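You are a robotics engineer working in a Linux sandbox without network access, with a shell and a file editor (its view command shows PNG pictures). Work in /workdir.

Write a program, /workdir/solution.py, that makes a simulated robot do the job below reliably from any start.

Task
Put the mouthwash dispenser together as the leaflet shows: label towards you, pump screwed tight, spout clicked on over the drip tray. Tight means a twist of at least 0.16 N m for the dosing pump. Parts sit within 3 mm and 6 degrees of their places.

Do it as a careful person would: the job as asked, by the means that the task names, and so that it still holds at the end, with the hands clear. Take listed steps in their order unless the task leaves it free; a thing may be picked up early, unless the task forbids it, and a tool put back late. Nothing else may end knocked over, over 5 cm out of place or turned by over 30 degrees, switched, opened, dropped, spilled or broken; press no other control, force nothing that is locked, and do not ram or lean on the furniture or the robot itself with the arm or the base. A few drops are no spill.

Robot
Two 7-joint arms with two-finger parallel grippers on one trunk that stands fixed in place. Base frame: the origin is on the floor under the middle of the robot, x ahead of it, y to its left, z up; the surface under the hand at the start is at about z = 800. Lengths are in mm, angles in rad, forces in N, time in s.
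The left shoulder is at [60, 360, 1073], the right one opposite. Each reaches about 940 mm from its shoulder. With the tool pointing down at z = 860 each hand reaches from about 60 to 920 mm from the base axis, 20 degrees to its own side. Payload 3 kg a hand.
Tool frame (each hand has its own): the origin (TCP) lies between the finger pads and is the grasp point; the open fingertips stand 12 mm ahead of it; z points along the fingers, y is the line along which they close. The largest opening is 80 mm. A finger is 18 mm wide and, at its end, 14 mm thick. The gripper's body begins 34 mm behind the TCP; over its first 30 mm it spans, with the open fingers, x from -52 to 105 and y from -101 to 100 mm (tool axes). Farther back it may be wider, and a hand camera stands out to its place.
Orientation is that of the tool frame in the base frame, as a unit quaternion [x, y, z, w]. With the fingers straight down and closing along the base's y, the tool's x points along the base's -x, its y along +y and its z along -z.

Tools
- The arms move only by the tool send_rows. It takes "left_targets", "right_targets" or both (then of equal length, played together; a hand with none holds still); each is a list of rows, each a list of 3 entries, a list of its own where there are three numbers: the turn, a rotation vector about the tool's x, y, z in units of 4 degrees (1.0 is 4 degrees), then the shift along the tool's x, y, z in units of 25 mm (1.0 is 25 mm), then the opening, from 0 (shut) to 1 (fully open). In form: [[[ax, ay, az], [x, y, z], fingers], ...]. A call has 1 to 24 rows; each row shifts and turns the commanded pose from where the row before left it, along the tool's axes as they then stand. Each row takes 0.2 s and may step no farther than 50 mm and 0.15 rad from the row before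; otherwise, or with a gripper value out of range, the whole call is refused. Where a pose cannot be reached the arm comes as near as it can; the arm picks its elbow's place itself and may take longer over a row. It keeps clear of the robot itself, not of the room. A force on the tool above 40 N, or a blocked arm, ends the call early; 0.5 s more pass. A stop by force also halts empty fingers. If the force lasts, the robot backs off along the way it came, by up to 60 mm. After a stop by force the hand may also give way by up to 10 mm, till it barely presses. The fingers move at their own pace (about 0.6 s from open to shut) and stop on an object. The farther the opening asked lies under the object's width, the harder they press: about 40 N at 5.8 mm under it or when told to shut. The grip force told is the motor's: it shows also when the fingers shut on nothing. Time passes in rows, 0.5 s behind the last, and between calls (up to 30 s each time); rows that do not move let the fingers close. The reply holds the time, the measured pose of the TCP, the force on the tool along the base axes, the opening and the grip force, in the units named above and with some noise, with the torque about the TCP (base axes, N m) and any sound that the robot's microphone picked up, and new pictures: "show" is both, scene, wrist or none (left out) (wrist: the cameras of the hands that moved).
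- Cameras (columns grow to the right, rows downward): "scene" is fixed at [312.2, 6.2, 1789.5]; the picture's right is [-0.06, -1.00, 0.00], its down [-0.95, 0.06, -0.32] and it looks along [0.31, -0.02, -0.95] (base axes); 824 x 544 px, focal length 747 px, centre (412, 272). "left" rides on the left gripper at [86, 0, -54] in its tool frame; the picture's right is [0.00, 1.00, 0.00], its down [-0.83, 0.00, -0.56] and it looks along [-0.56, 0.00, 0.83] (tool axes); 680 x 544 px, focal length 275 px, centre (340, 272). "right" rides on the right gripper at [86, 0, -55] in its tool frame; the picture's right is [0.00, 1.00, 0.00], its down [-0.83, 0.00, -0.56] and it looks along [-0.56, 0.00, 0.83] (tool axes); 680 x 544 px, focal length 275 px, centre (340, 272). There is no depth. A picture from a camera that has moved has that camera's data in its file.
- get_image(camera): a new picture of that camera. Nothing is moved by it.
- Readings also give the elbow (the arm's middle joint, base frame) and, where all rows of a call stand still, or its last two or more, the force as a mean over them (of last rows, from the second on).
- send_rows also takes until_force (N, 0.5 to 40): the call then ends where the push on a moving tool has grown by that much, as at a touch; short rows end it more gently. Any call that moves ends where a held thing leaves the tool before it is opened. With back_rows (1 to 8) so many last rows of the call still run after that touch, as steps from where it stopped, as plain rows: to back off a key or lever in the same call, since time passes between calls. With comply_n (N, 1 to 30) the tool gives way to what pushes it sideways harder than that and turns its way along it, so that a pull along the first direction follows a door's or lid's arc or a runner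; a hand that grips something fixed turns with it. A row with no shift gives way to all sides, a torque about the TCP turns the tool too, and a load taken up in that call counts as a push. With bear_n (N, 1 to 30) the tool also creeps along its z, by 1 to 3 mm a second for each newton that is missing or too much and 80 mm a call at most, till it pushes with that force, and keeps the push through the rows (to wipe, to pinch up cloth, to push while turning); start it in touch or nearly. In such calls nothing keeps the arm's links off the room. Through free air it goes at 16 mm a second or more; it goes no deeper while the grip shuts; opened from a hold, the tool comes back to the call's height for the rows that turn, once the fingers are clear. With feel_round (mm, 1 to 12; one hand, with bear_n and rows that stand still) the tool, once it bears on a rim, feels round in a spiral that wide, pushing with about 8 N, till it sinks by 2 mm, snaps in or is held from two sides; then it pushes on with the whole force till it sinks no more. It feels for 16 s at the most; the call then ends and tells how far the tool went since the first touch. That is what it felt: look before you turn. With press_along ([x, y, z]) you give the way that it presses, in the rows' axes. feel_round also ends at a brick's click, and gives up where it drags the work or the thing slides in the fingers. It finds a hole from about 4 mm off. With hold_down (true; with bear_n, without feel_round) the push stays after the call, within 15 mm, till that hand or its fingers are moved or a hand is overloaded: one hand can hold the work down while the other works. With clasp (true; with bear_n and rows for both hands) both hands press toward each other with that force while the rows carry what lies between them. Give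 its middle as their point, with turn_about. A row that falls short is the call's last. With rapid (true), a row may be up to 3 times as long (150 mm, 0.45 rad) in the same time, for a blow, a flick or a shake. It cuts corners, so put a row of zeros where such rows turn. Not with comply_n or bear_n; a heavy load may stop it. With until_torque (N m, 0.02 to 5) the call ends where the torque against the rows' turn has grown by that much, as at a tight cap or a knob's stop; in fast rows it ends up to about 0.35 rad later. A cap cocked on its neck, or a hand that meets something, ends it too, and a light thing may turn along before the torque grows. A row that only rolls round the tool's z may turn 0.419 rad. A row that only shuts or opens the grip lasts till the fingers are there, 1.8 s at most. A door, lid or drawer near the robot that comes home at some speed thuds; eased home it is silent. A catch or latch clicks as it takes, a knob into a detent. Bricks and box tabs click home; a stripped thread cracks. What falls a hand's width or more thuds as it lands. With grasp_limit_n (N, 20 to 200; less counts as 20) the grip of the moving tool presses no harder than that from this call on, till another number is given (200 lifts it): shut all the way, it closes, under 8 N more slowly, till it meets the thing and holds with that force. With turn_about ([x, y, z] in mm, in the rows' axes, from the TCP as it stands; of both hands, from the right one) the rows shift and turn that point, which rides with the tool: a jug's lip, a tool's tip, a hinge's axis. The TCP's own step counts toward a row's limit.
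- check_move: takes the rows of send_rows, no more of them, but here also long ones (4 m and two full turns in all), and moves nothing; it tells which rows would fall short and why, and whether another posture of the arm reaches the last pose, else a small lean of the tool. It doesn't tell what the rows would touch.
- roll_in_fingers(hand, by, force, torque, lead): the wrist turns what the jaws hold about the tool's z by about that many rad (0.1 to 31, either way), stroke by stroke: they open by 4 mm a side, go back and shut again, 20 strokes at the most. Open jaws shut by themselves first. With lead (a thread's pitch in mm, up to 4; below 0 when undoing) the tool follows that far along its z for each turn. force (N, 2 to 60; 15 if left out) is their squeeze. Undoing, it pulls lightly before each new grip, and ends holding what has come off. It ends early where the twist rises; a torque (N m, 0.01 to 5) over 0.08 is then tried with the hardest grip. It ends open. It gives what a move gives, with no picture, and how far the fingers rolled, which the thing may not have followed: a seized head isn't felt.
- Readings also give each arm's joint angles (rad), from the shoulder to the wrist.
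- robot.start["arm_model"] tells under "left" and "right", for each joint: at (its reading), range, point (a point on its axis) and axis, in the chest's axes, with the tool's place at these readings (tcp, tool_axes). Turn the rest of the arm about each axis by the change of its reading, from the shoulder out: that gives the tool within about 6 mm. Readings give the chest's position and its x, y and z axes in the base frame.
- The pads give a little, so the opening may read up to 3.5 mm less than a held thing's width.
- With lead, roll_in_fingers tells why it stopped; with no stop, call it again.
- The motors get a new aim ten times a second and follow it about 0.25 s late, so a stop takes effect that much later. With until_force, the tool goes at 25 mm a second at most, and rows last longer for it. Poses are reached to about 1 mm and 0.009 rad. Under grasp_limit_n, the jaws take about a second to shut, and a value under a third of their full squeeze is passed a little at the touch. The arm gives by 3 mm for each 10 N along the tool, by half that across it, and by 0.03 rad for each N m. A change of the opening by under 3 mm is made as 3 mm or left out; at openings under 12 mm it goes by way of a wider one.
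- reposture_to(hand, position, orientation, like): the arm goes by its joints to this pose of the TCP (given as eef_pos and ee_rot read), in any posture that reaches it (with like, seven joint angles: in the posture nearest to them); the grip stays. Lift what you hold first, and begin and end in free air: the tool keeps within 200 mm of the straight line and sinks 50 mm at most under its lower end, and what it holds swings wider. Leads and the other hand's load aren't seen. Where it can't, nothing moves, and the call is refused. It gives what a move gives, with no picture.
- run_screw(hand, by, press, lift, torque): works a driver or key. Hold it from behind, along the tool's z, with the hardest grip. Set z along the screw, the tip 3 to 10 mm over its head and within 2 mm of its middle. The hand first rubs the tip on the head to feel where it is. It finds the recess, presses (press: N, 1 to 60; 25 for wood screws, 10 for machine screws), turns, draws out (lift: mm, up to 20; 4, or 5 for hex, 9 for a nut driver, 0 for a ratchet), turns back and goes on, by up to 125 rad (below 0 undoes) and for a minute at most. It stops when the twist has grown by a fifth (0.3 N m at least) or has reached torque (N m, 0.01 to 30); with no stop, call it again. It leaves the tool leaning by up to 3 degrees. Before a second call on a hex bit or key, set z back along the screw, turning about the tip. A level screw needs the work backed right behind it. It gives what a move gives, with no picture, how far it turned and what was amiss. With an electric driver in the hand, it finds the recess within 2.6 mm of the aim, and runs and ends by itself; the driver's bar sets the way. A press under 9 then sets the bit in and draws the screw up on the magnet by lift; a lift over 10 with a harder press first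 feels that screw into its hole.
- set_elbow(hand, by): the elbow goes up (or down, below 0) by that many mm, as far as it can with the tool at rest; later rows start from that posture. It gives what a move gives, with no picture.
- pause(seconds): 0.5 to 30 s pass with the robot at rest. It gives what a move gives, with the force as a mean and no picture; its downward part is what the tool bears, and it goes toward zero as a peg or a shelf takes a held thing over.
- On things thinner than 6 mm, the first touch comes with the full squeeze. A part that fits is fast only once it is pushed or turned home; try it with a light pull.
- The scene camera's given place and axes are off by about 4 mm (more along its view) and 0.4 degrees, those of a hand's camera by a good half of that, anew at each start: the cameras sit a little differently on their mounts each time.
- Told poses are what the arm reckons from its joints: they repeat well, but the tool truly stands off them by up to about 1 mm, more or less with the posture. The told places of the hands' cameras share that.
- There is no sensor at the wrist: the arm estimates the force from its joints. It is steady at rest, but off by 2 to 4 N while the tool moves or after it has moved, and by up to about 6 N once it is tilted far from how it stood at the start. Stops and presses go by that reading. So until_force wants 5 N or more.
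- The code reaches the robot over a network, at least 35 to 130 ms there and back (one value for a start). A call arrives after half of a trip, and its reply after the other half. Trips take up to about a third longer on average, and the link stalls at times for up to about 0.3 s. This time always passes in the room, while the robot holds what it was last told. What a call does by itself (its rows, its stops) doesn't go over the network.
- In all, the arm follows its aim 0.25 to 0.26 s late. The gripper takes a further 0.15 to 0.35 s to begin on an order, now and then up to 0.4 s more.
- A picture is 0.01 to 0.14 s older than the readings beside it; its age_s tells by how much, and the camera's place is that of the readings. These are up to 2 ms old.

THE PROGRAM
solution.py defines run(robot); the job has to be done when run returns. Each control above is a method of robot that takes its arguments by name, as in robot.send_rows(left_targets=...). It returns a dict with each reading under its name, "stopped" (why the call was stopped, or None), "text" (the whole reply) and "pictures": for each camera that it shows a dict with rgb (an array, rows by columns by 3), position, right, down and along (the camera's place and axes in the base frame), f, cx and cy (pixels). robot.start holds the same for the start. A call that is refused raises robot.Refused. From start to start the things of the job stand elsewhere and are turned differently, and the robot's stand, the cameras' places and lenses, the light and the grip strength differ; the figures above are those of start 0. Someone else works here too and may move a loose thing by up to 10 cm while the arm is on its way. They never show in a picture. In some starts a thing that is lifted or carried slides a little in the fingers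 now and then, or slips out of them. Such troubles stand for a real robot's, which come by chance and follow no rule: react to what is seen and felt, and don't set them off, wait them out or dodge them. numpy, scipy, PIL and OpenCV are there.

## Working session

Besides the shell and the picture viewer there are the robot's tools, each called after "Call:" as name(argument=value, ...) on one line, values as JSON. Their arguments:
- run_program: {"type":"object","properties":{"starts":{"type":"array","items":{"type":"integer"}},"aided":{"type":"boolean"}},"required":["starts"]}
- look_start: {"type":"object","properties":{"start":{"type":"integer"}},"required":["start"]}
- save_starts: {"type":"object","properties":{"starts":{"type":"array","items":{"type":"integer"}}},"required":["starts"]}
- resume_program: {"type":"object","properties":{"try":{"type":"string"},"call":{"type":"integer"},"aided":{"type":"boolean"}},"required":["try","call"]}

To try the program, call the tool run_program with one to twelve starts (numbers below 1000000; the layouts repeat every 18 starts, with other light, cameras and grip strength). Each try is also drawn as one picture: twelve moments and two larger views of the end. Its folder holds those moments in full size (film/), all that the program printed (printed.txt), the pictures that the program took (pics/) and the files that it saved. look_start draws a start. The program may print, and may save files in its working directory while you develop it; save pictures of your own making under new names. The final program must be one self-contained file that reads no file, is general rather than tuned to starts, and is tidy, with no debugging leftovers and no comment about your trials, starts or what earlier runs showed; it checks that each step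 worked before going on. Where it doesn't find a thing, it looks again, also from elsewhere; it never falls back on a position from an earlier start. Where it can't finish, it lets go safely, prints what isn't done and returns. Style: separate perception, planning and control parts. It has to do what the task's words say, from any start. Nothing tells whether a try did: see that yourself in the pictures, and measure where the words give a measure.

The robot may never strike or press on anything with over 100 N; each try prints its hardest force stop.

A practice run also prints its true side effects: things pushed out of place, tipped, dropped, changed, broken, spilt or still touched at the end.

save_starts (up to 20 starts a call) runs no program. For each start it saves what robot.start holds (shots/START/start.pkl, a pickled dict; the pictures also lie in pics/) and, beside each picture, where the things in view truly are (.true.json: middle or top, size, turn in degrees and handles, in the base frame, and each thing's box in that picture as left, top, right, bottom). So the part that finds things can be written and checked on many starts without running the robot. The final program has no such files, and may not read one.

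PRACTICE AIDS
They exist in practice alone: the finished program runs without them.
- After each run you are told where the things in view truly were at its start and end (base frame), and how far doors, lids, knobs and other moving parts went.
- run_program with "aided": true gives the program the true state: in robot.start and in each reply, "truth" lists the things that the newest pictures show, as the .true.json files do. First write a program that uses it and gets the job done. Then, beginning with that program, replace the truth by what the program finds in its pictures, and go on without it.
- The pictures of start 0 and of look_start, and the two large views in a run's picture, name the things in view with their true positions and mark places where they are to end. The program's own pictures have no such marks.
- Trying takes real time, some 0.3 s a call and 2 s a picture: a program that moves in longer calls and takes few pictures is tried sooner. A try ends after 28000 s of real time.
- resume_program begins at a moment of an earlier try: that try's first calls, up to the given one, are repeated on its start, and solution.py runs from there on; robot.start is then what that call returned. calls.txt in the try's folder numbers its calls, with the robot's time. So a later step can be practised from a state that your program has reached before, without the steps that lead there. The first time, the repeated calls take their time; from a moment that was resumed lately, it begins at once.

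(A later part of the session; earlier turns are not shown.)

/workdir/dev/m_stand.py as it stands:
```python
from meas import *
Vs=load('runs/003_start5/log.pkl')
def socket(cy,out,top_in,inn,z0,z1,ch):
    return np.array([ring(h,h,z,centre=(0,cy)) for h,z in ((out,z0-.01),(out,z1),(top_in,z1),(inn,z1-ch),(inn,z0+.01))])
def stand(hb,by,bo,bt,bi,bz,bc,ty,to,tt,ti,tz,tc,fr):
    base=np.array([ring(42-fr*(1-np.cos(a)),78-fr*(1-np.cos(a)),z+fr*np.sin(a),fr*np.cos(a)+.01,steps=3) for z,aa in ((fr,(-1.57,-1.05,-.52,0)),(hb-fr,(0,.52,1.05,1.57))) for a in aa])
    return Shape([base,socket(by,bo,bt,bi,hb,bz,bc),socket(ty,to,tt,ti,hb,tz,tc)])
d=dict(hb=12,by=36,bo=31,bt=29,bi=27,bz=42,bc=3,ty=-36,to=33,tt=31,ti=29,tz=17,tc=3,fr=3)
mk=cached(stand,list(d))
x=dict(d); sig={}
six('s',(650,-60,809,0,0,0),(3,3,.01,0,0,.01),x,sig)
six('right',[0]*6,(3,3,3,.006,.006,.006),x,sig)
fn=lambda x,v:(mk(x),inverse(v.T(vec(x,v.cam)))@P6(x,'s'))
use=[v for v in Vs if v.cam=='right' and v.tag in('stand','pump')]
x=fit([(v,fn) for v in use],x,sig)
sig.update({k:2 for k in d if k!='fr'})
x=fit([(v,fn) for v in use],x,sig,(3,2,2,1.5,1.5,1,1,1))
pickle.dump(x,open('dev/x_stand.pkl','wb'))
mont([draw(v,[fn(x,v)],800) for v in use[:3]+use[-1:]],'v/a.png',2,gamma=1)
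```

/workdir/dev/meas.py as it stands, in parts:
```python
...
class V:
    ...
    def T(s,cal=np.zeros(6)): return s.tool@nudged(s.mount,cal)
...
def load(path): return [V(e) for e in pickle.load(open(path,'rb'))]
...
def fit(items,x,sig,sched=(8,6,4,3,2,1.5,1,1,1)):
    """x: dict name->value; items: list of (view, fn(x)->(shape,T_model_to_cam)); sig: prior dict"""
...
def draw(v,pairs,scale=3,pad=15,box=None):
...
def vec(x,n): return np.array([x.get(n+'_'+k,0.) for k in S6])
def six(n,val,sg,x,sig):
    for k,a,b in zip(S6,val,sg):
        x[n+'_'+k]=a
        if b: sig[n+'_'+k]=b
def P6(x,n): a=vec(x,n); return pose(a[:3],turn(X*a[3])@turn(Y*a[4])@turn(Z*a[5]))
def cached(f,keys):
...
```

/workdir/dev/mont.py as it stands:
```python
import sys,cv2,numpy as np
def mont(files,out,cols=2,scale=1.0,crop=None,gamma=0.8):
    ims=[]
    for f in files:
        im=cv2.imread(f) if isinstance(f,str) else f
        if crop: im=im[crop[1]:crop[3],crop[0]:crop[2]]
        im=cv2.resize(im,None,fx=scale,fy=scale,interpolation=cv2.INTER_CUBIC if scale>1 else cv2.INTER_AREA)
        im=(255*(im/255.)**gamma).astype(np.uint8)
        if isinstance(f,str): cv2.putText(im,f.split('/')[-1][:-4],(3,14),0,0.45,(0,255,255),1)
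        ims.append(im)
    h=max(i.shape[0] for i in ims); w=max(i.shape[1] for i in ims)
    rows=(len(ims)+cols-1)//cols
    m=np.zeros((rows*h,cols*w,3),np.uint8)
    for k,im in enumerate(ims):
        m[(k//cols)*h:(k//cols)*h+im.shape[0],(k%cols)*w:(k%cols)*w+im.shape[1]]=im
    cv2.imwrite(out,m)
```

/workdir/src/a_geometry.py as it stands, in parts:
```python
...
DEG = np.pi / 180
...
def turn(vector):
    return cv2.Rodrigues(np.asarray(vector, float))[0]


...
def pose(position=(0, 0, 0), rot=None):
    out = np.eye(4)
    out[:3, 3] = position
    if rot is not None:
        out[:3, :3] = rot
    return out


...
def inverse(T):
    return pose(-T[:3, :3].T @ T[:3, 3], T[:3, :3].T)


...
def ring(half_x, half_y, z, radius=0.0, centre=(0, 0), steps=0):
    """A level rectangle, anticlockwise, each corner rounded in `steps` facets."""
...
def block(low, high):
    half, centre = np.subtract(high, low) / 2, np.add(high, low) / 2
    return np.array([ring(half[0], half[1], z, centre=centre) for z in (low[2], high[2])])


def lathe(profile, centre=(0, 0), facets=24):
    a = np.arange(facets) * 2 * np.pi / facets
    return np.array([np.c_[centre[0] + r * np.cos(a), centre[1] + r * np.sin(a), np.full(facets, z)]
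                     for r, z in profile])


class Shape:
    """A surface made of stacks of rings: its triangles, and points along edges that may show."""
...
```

View /workdir/v/a.png

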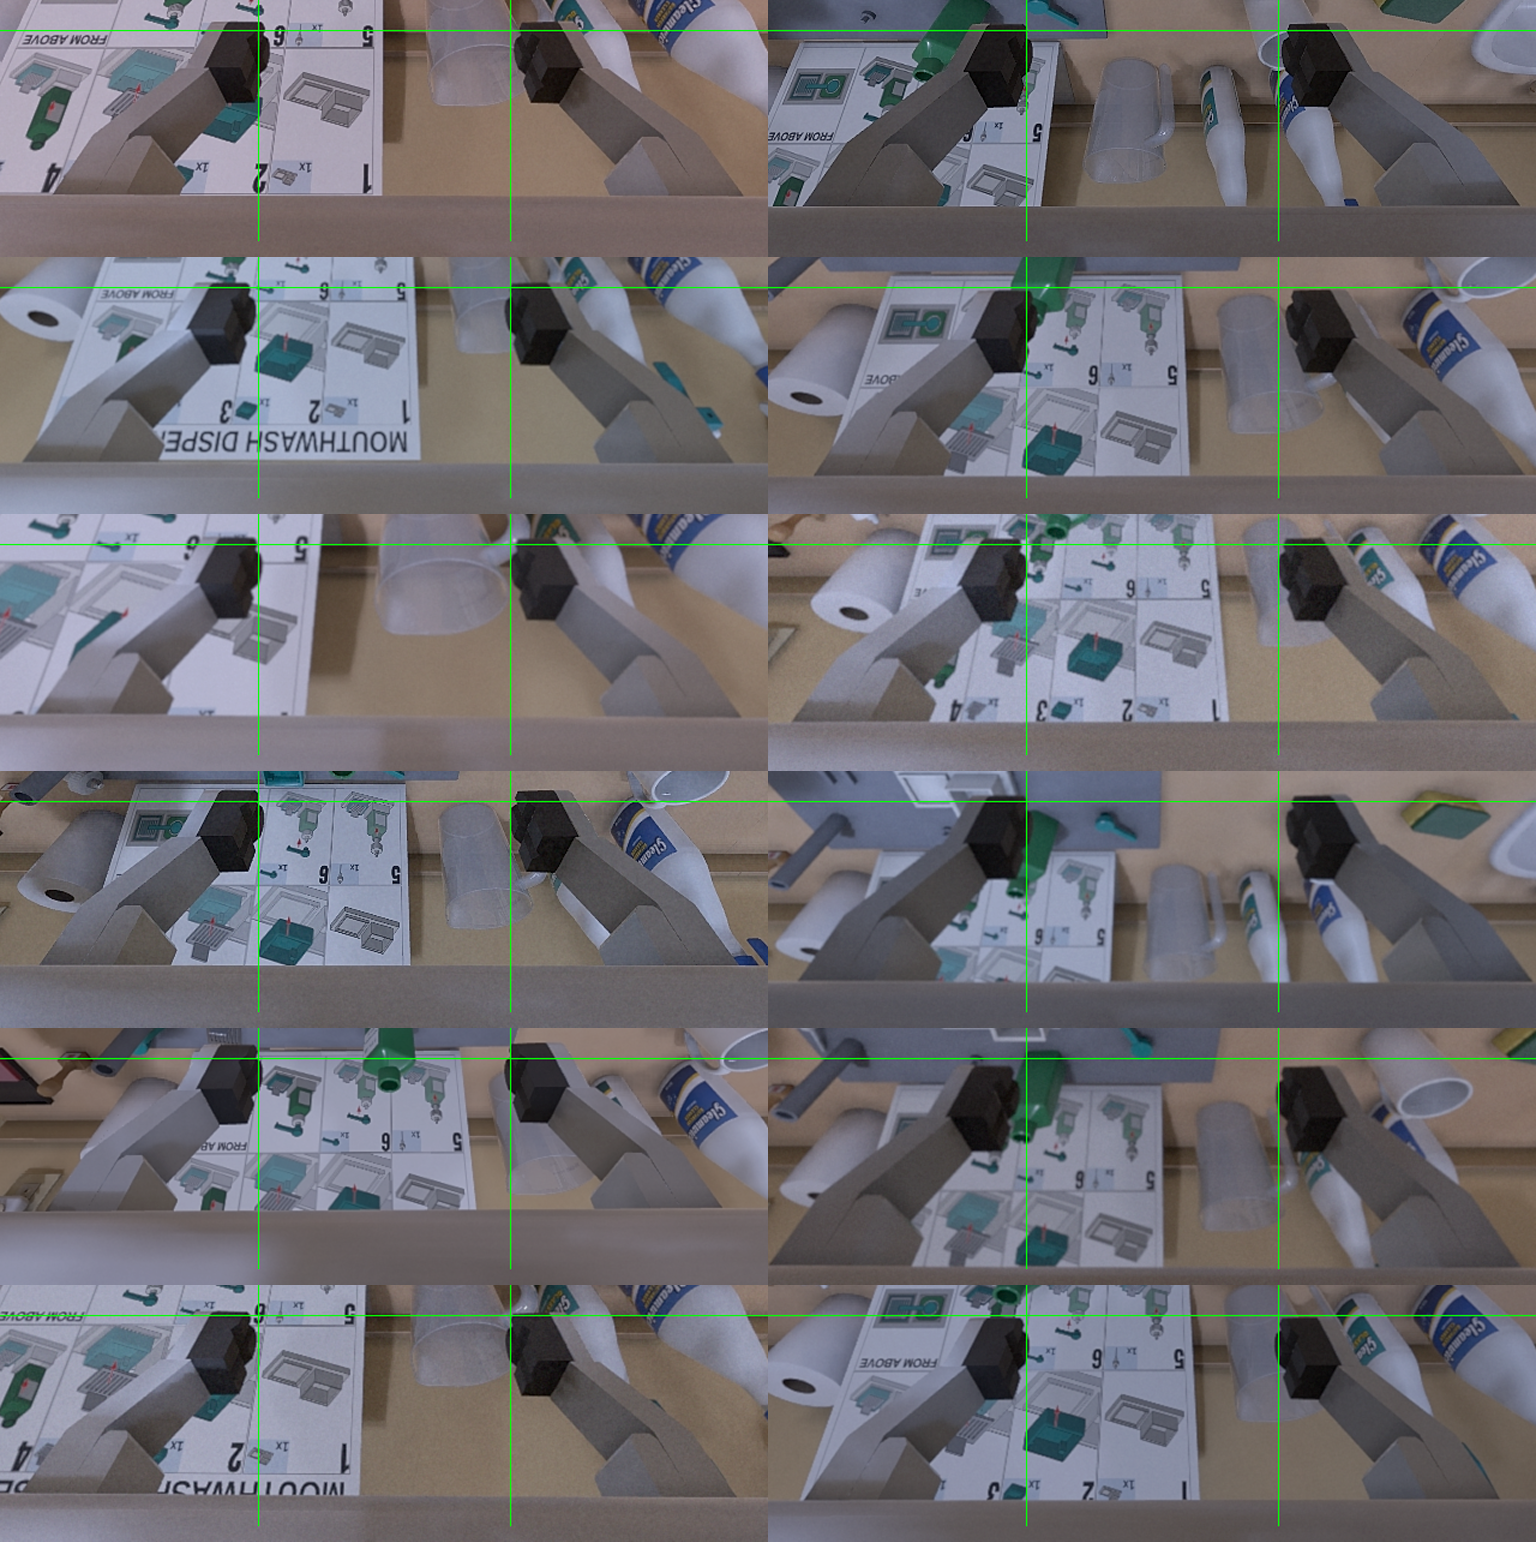

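```bash
cd /workdir; time python3 dev/m_stand.py
```

```text
inl 0.7819061748513805 med 0.4921235307119787
s_x=649.88(0.04) s_y=-60.22(0.04) s_z=809.00(0.01) s_rz=0.05(0.04) right_x=-0.38(0.12) right_y=1.49(0.14) right_z=1.45(0.09) right_rx=-0.02(0.05) right_ry=-0.35(0.05) right_rz=0.08(0.03)
inl 0.9440644805476299 med 0.1781432181596756
s_x=650.01(0.03) s_y=-60.08(0.07) s_z=809.00(0.01) s_rz=-0.02(0.03) right_x=-1.12(0.08) right_y=1.28(0.11) right_z=1.60(0.25) right_rx=-0.06(0.04) right_ry=-0.16(0.03) right_rz=0.04(0.02) hb=11.85(0.26) by=35.88(0.09) bo=30.86(0.04) bt=28.72(0.05) bi=26.68(0.04) bz=39.81(0.26) bc=2.06(0.10) ty=-36.08(0.07) to=32.79(0.03) tt=30.65(0.04) ti=28.64(0.04) tz=17.75(0.26) tc=2.15(0.12)
real	0m3.114s
user	0m4.219s
sys	0m0.457s
```

View /workdir/v/a.png

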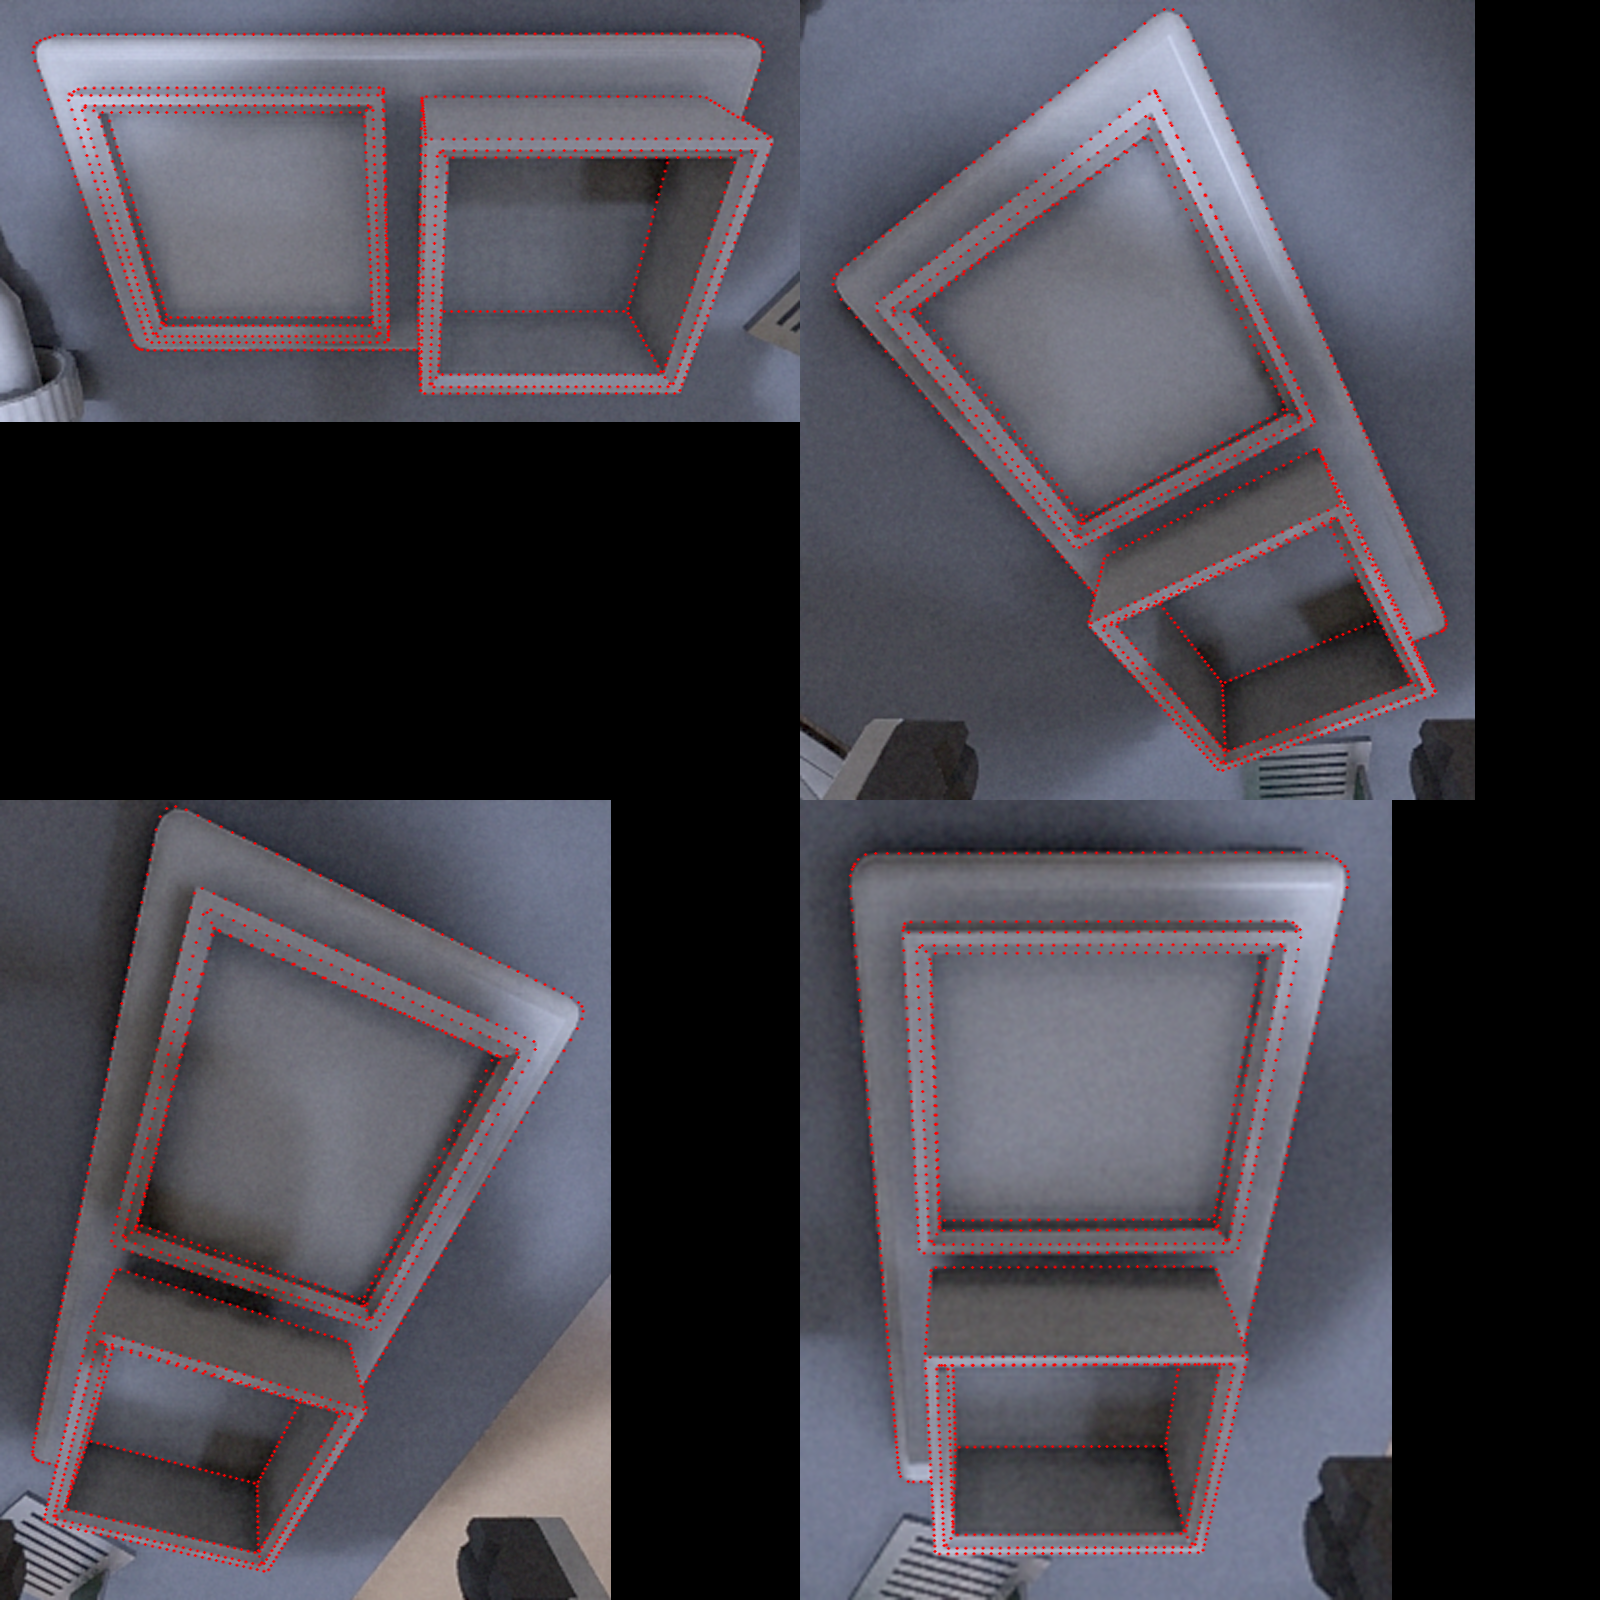

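```bash
cd /workdir; cat > dev/m_parts.py <<'E'
from meas import *
Vs=load('runs/003_start5/log.pkl')
def socket(cy,out,top_in,inn,z0,z1,ch):
    return np.array([ring(h,h,z,centre=(0,cy)) for h,z in ((out,z0-.01),(out,z1),(top_in,z1),(inn,z1-ch),(inn,z0+.01))])
def pillow(hx,hy,z0,z1,fr,c=(0,0)):
    return np.array([ring(hx-fr*(1-np.cos(a)),hy-fr*(1-np.cos(a)),z+fr*np.sin(a),fr*np.cos(a)+.01,centre=c,steps=3) for z,aa in ((z0+fr,(-1.57,-1.05,-.52,0)),(z1-fr,(0,.52,1.05,1.57))) for a in aa])
ST=Shape([pillow(42,78,0,14,3.5),socket(36,30.8,28.7,26.7,14,42,2),socket(-36,32.8,30.7,28.7,14,20,2)])
x={}; sig={}
six('s',(650,-60,809,0,0,0),(3,3,3,0,0,.01),x,sig)
for h in ('right','left'): six(h,[0]*6,(3,3,3,.006,.006,.006),x,sig)
cam=lambda x,v: inverse(v.T(vec(x,v.cam)))
fs=lambda x,v:(ST,cam(x,v)@P6(x,'s'))
use=[v for v in Vs if v.cam!='scene']
sig['s_z']=.3
x=fit([(v,fs) for v in use],x,sig)
x=fit([(v,fs) for v in use],x,sig,(2,1.5,1,1))
pickle.dump(x,open('dev/x_cal5.pkl','wb'))
calsig={k:v for k,v in sig.items()}
# tray
def tray(o,i,h,fl,pw,ph,r):
    return Shape([np.array([ring(a,a,z,rr,steps=2) for a,z,rr in ((o-r,0,.1),(o,r,r),(o,h-r,r),(o-r*.3,h-r*.3,r*.7),(o-r,h,.1),(i+r,h,.1),(i+r*.3,h-r*.3,.05),(i,h-r,.01),(i,fl,.01))])]+[block((min(sx*i,sx*(i-pw)),min(sy*i,sy*(i-pw)),fl),(max(sx*i,sx*(i-pw)),max(sy*i,sy*(i-pw)),ph)) for sx in(1,-1) for sy in (1,-1)])
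d=dict(o=28,i=25,h=22,fl=3,pw=6,ph=15,r=1); mk=cached(tray,list(d)); x.update(d); sg={}
six('t',(571,136,809,0,0,108*DEG),(3,3,.3,0,0,.03),x,sg)
ft=lambda x,v:(mk(x),cam(x,v)@P6(x,'t'))
U=[v for v in Vs if v.tag=='tray']
x=fit([(v,ft) for v in U],x,sg,(4,3,2,1.5,1))
sg.update({k:1.5 for k in ('o','i','fl','pw','ph')}); sg.update(calsig)
x=fit([(v,ft) for v in U]+[(v,fs) for v in use],x,sg,(3,2,2,1.5,1.5,1,1))
ims=[draw(v,[ft(x,v)],500) for v in U[:3]]
# grate
def grate(gh,gt,ty,tw,tt,th,sp,sw,s0,s1):
    L=[]
    for k in range(-3,4):
        for s in (-1,1): L.append(((s0,k*sp+s*sw,gt),(s1,k*sp+s*sw,gt),Z))
        for s in (s0,s1): L.append(((s,k*sp-sw,gt),(s,k*sp+sw,gt),Z))
    return Shape([block((-gh,-gh,0),(gh,gh,gt)),block((ty-tt,-tw,gt),(ty+tt,tw,th))],L)
d=dict(gh=24.5,gt=2,ty=20,tw=13,tt=1.5,th=22,sp=5.6,sw=1.2,s0=-19,s1=16); mg=cached(grate,list(d)); x.update(d); sg={}
six('g',(681,79,809,0,0,155*DEG),(3,3,.3,0,0,.03),x,sg)
fg=lambda x,v:(mg(x),cam(x,v)@P6(x,'g'))
U=[v for v in Vs if v.tag in('grate','bottle')]+[v for v in Vs if v.tag=='tray'][-1:]+[v for v in Vs if v.tag=='stand'][:3]
x=fit([(v,fg) for v in U],x,sg,(1.5,1,1))
sg.update({k:1 for k in d if k!='th'})
x=fit([(v,fg) for v in U],x,sg,(2,2,1.5,1.5,1,1,1))
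ims+=[draw(v,[fg(x,v)],500) for v in (U[0],U[3],U[4],U[6],U[7],U[8])]
mont(ims,'v/a.png',3,gamma=1)
pickle.dump(x,open('dev/x_cal5.pkl','wb'))
E
time python3 dev/m_parts.py
```

```text
inl 0.9143615692135239 med 0.25586551427841187
s_x=650.00(0.03) s_y=-60.19(0.02) s_z=808.99(0.30) s_rz=-0.03(0.02) right_x=-1.11(0.06) right_y=1.23(0.07) right_z=-0.74(0.30) right_rx=-0.08(0.02) right_ry=-0.14(0.02) right_rz=0.04(0.02) left_x=0.96(0.13) left_y=-0.39(0.12) left_z=0.12(0.32) left_rx=0.01(0.04) left_ry=0.04(0.04) left_rz=-0.26(0.03)
inl 0.9144857871011544 med 0.2564188688993454
s_x=650.00(0.03) s_y=-60.19(0.02) s_z=808.99(0.30) s_rz=-0.03(0.02) right_x=-1.11(0.06) right_y=1.23(0.07) right_z=-0.74(0.30) right_rx=-0.08(0.02) right_ry=-0.14(0.02) right_rz=0.04(0.02) left_x=0.96(0.13) left_y=-0.39(0.12) left_z=0.12(0.32) left_rx=0.01(0.04) left_ry=0.04(0.04) left_rz=-0.26(0.03)
inl 0.5970644013346604 med 0.8192644789814949
t_x=571.26(0.05) t_y=135.84(0.05) t_z=808.48(0.09) t_rz=107.96(0.12)
inl 0.8985404456443332 med 0.2785324156284332Traceback (most recent call last):
  File "/workdir/dev/m_parts.py", line 28, in <module>
    x=fit([(v,ft) for v in U]+[(v,fs) for v in use],x,sg,(3,2,2,1.5,1.5,1,1))
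  File "/workdir/dev/meas.py", line 66, in fit
    print(' '.join(f'{k}={x[k]*(1/DEG if k[-2]=="r" and k[-1] in "xyz" else 1):.2f}({d*(1/DEG if k[-2]=="r" and k[-1] in "xyz" else 1):.2f})' for k,d in zip(keys,sd)))
          ~~~~~~~~^^^^^^^^^^^^^^^^^^^^^^^^^^^^^^^^^^^^^^^^^^^^^^^^^^^^^^^^^^^^^^^^^^^^^^^^^^^^^^^^^^^^^^^^^^^^^^^^^^^^^^^^^^^^^^^^^^^^^^^^^^^^^^^^^^^^^^^^^^^^^^^^^^^^
  File "/workdir/dev/meas.py", line 66, in <genexpr>
    print(' '.join(f'{k}={x[k]*(1/DEG if k[-2]=="r" and k[-1] in "xyz" else 1):.2f}({d*(1/DEG if k[-2]=="r" and k[-1] in "xyz" else 1):.2f})' for k,d in zip(keys,sd)))
                                         ~^^^^
IndexError: string index out of range

real	0m4.666s
user	0m8.331s
sys	0m0.224s
```

View /workdir/v/a.png

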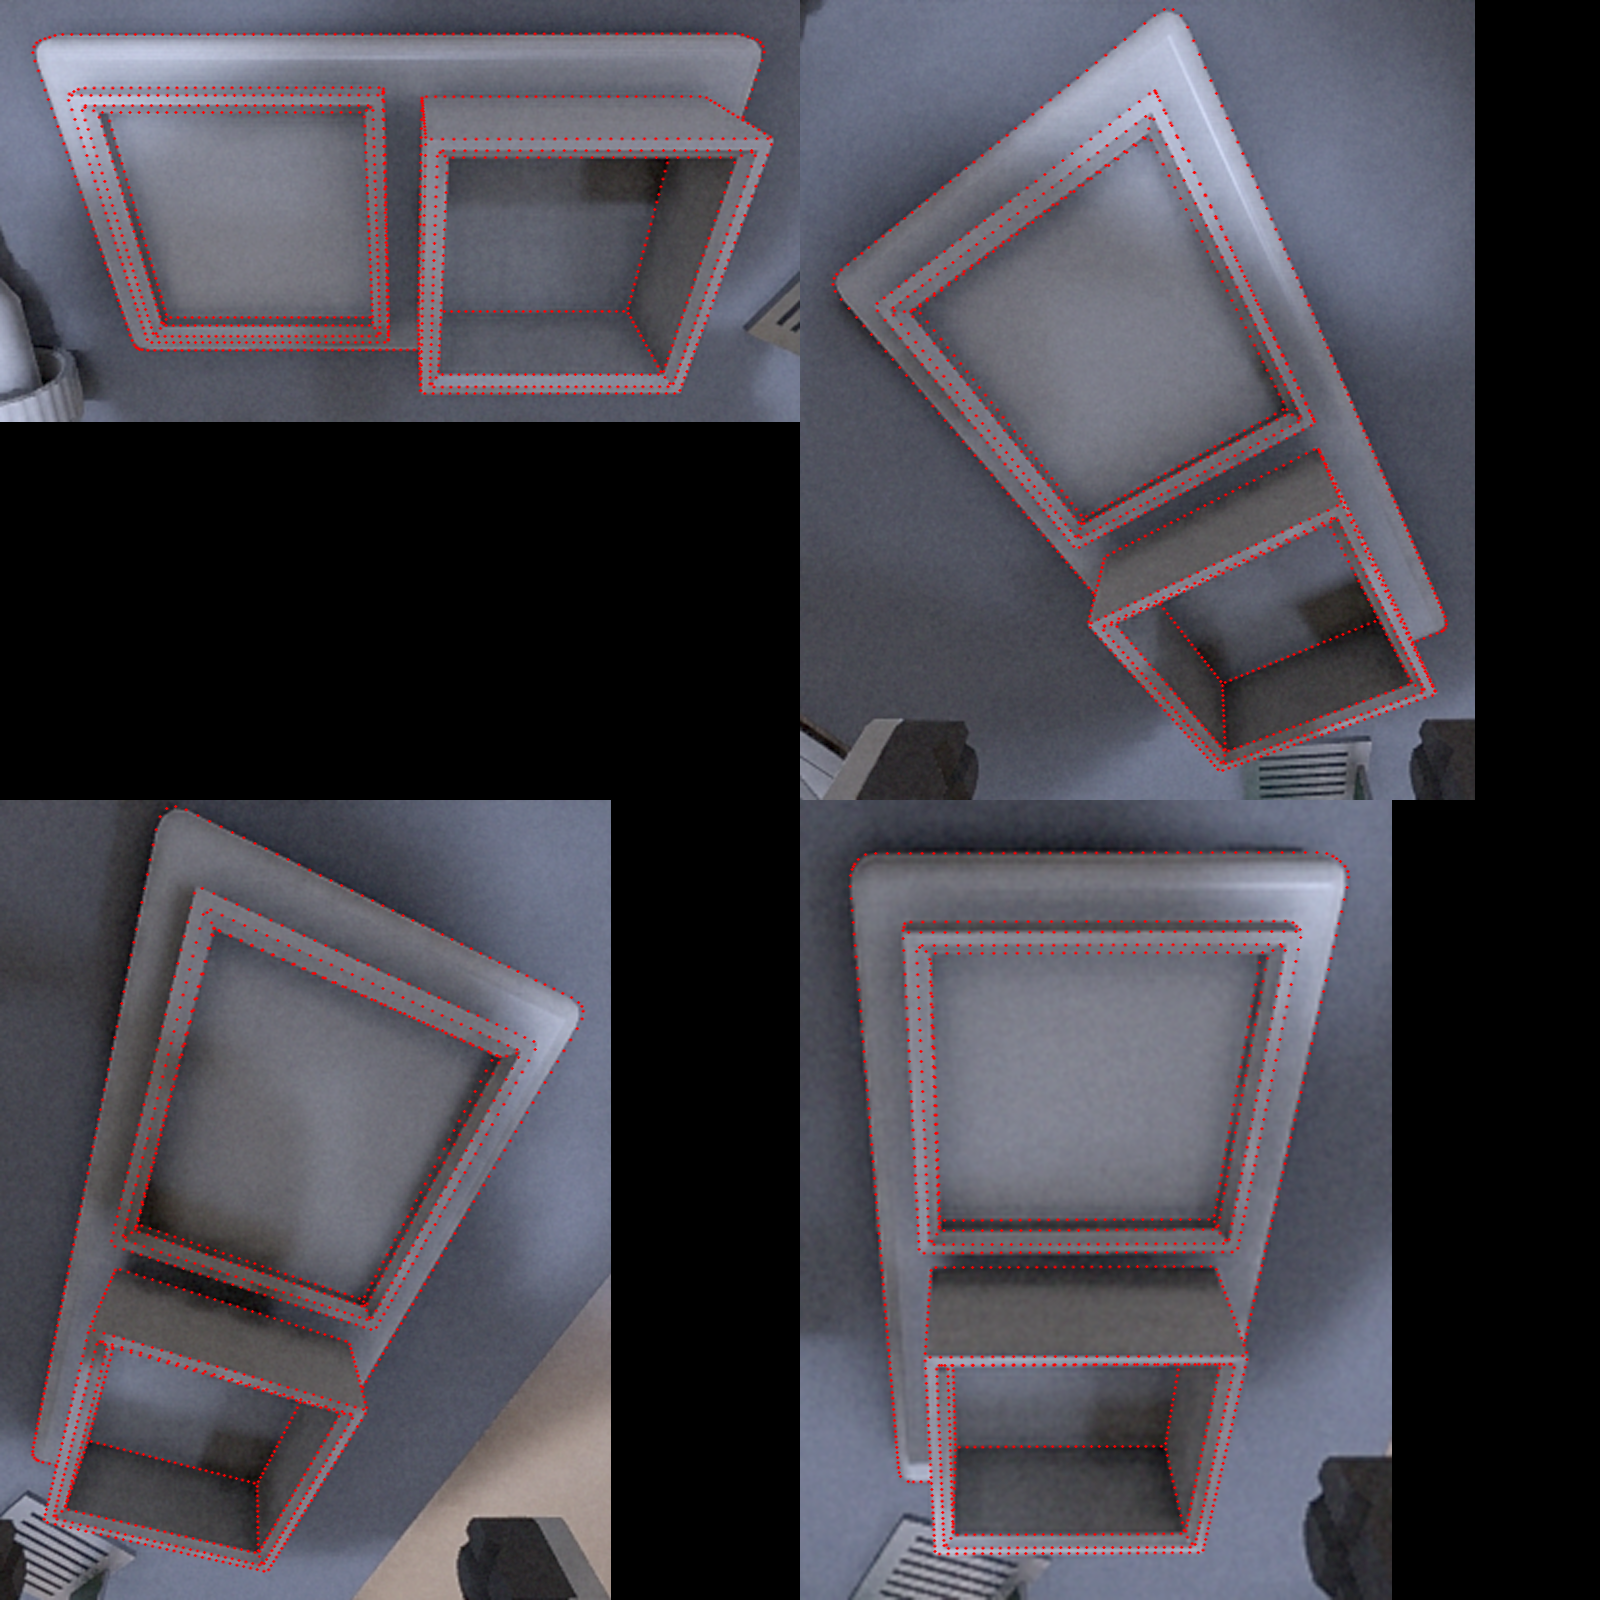

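```bash
cd /workdir; sed -i 's/k\[-2\]=="r" and k\[-1\] in "xyz"/k[-3:] in ("_rx","_ry","_rz")/g' dev/meas.py; export OMP_NUM_THREADS=1; time python3 dev/m_parts.py | tail -7
```

```text
t_x=571.26(0.05) t_y=135.84(0.05) t_z=808.48(0.09) t_rz=107.96(0.12)
inl 0.8985404456443132 med 0.2785324156284332
t_x=571.02(0.05) t_y=135.80(0.05) t_z=808.68(0.23) t_rz=108.38(0.09) o=27.71(0.04) i=24.57(0.05) fl=4.57(0.21) pw=6.60(0.09) ph=15.03(0.26) s_x=649.99(0.03) s_y=-60.19(0.02) s_z=808.80(0.23) s_rz=-0.03(0.02) right_x=-1.11(0.06) right_y=1.23(0.07) right_z=-0.54(0.23) right_rx=-0.08(0.02) right_ry=-0.14(0.02) right_rz=0.04(0.02) left_x=1.15(0.10) left_y=-0.31(0.08) left_z=0.47(0.23) left_rx=0.05(0.03) left_ry=0.01(0.03) left_rz=-0.29(0.02)
inl 0.6660244323715313 med 0.6402266398072243
g_x=681.27(0.07) g_y=78.73(0.06) g_z=809.23(0.09) g_rz=154.98(0.19)
inl 0.945236219648601 med 0.21552766859531403
g_x=681.00(0.08) g_y=78.74(0.05) g_z=809.32(0.16) g_rz=154.93(0.15) gh=24.50(1.00) gt=2.66(0.17) ty=20.79(0.13) tw=11.93(0.24) tt=1.24(0.10) sp=6.00(0.02) sw=1.08(0.04) s0=-17.76(0.23) s1=15.75(0.24)
real	0m4.613s
user	0m4.395s
sys	0m0.204s
```

View /workdir/v/a.png

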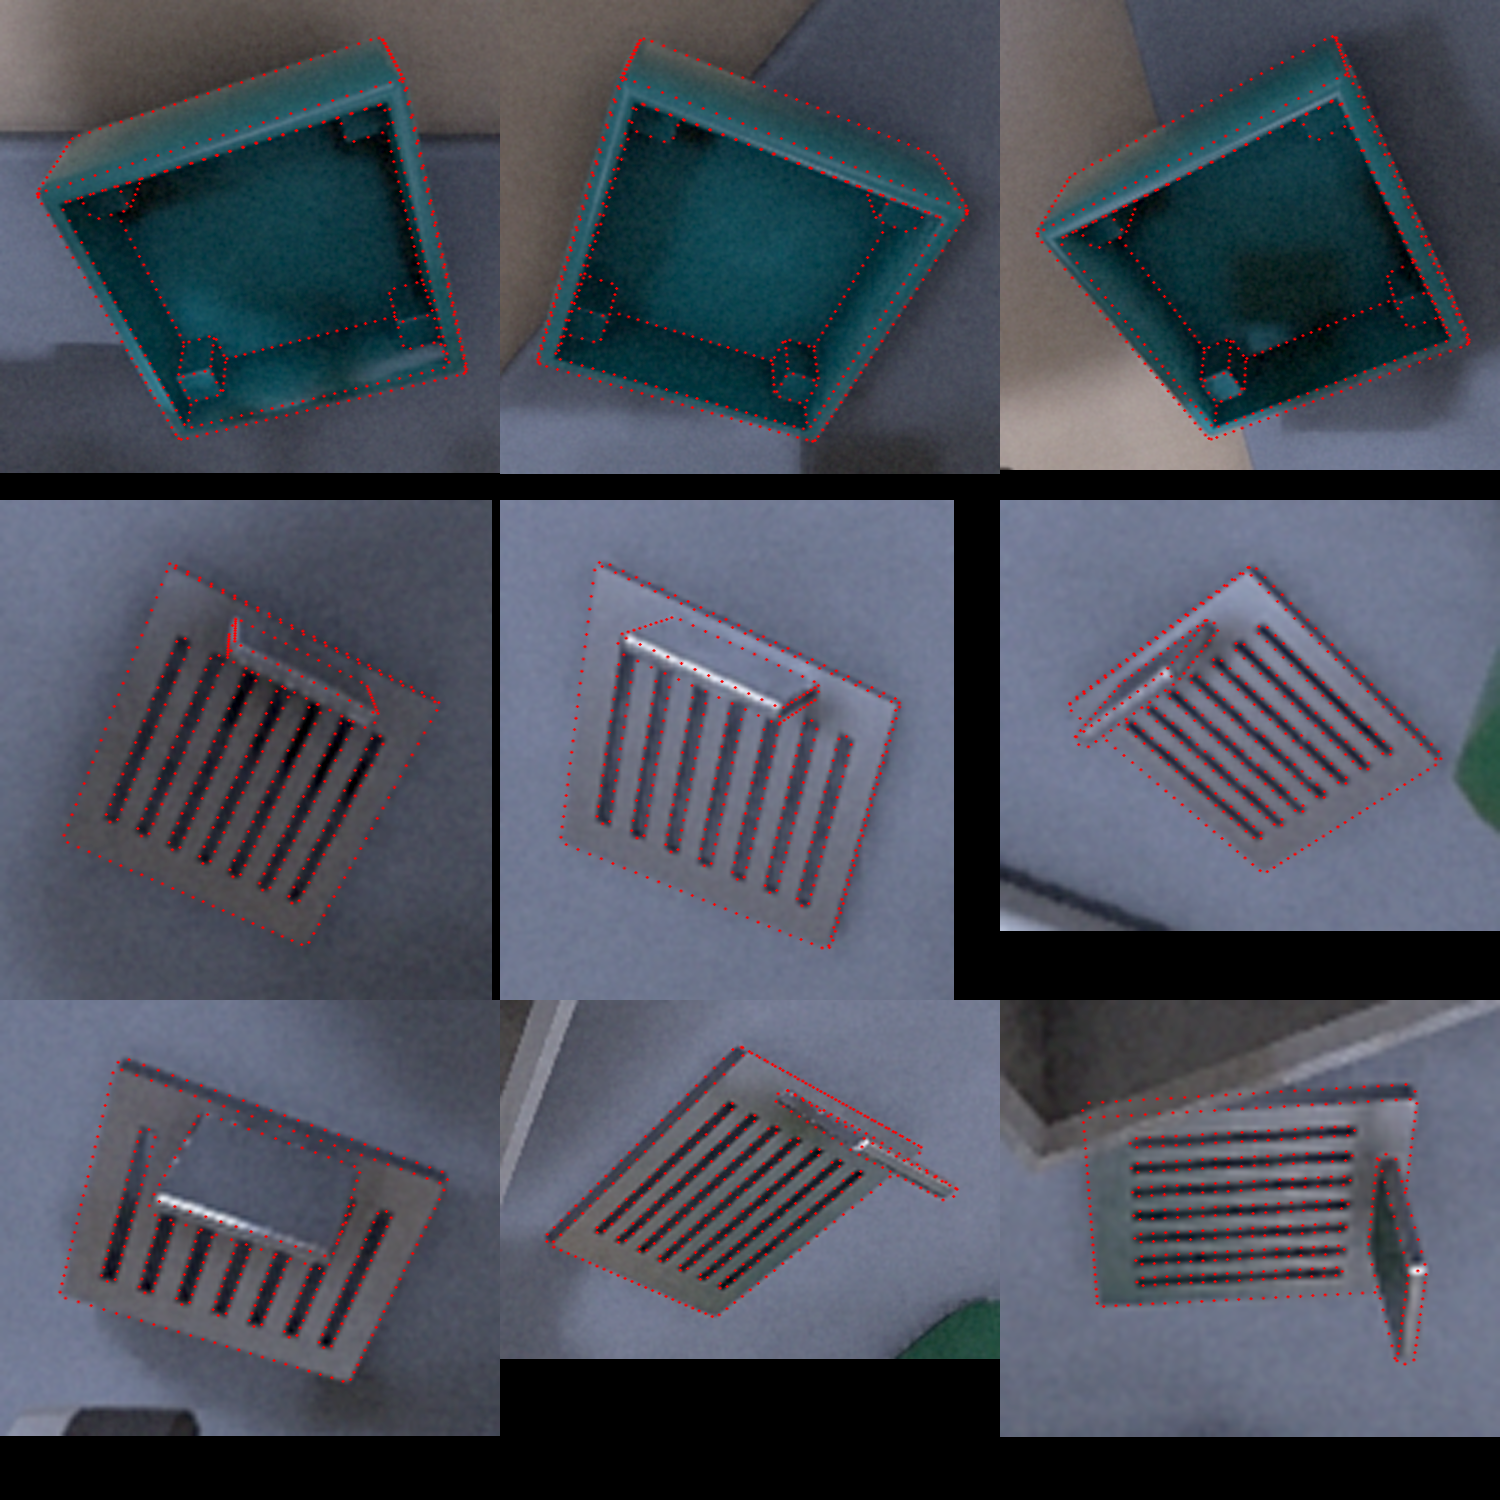

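```bash
cd /workdir; cat > dev/m_parts2.py <<'E'
from meas import *
Vs=load('runs/003_start5/log.pkl')
x=pickle.load(open('dev/x_cal5.pkl','rb'))
cam=lambda x,v: inverse(v.T(vec(x,v.cam)))
def pillow(hx,hy,z0,z1,fr,c=(0,0)):
    return np.array([ring(hx-fr*(1-np.cos(a)),hy-fr*(1-np.cos(a)),z+fr*np.sin(a),fr*np.cos(a)+.01,centre=c,steps=3) for z,aa in ((z0+fr,(-1.57,-1.05,-.52,0)),(z1-fr,(0,.52,1.05,1.57))) for a in aa])
def bottle(bh,br,z1,z2,r2,rn,ri,zt):
    body=np.array([ring(bh-1.5,bh-1.5,0,br-1,steps=5),ring(bh,bh,2,br,steps=5),ring(bh,bh,z1,br,steps=5),ring(r2,r2,z2,r2-.3,steps=5)])
    return Shape([body,lathe([(rn,z2-3),(rn,zt),(ri,zt),(ri,z2+.1)])])
d=dict(bh=26,br=5,z1=88,z2=100,r2=14,rn=14,ri=10,zt=113); mb=cached(bottle,list(d)); x.update(d); sg={}
six('b',(739,165,809,0,0,75*DEG),(1,1,0,0,0,.01),x,sg)
fb=lambda x,v:(mb(x),cam(x,v)@P6(x,'b'))
U=[v for v in Vs if v.tag=='bottle']+[Vs[0+[v.cam for v in Vs].index('right')]]+[v for v in Vs if v.tag=='' and v.cam=='left'][-1:]+[v for v in Vs if v.tag=='grate'][2:]
sg.update({k:2 for k in d if k not in('zt',)})
x=fit([(v,fb) for v in U],x,sg,(4,3,2,2,1.5,1.5,1,1,1))
ims=[draw(v,[fb(x,v)],500) for v in U[:6]]
def pump(rt,zc0,zc1,rb,z0,rc,ri,z1,rs,z2,rp,z3):
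    return Shape([lathe([(rt,0),(rt,zc0),(rb,zc1),(rb,z1-3),(ri,z1-3),(ri,z0),(rc,z0),(rc,z1),(rs,z1),(rs,z2),(rp,z2),(rp,z3)])])
d=dict(rt=2.5,zc0=48,zc1=60,rb=8,z0=86,rc=17.5,ri=15,z1=104,rs=7,z2=113,rp=4,z3=124); mp=cached(pump,list(d)); x.update(d); sg={}
def PP(x):
    a=vec(x,'p'); return pose(a[:3],turn(Z*a[5])@turn(Y*a[4]))@pose((0,0,-62))
six('p',(671,-174,822,0,80*DEG,-3*DEG),(1,1,1,0,.01,.03),x,sg)
fp=lambda x,v:(mp(x),cam(x,v)@PP(x))
U=[v for v in Vs if v.tag in('pump','stand')]
x=fit([(v,fp) for v in U],x,sg,(4,3,2))
sg.update({k:2 for k in d if k not in('z3',)})
x=fit([(v,fp) for v in U],x,sg,(5,4,3,3,2,2,1.5,1.5,1,1,1))
ims+=[draw(v,[fp(x,v)],500) for v in (U[0],U[5],U[7])]
mont(ims,'v/a.png',3,gamma=1)
pickle.dump(x,open('dev/x_cal5b.pkl','wb'))
E
time python3 dev/m_parts2.py; python3 - <<'E'
import sys; sys.path.insert(0,'/workdir/dev')
from mont import *
import pickle
g=lambda s:pickle.load(open(f'/workdir/shots/{s}/start.pkl','rb'))['pictures']['scene']['rgb'][...,::-1]
mont([g(12)[420:500,220:340],g(7)[425:505,455:575],g(5)[385:465,390:510],g(16)[410:490,545:665],g(12)[285:410,200:390][:80*2//2+45],g(2)[315:420,440:580]],'/workdir/v/b.png',3,4,gamma=.6)
E
```

```text
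inl 0.6910719026589965 med 0.5284707844257355
b_x=738.86(0.13) b_y=164.57(0.09) b_rz=74.96(0.39) bh=25.73(0.16) br=7.00(0.72) z1=83.49(0.38) z2=98.97(0.46) r2=13.22(0.40) rn=13.22(0.14) ri=11.19(0.19)
inl 0.7595654800099744 med 0.5145864924415946
p_x=672.92(0.06) p_y=-174.22(0.04) p_z=821.92(0.08) p_ry=80.56(0.12) p_rz=-2.94(0.07)
inl 0.918857971351239 med 0.24699348211288452
p_x=672.45(0.26) p_y=-174.21(0.04) p_z=821.78(0.09) p_ry=80.49(0.13) p_rz=-2.94(0.07) rt=2.63(0.05) zc0=52.17(0.59) zc1=64.31(0.61) rb=8.15(0.06) z0=86.52(0.27) rc=17.89(0.08) ri=15.26(0.19) z1=103.65(0.29) rs=7.11(0.17) z2=113.00(2.00) rp=4.12(0.14)
real	0m1.829s
user	0m1.761s
sys	0m0.228s
```

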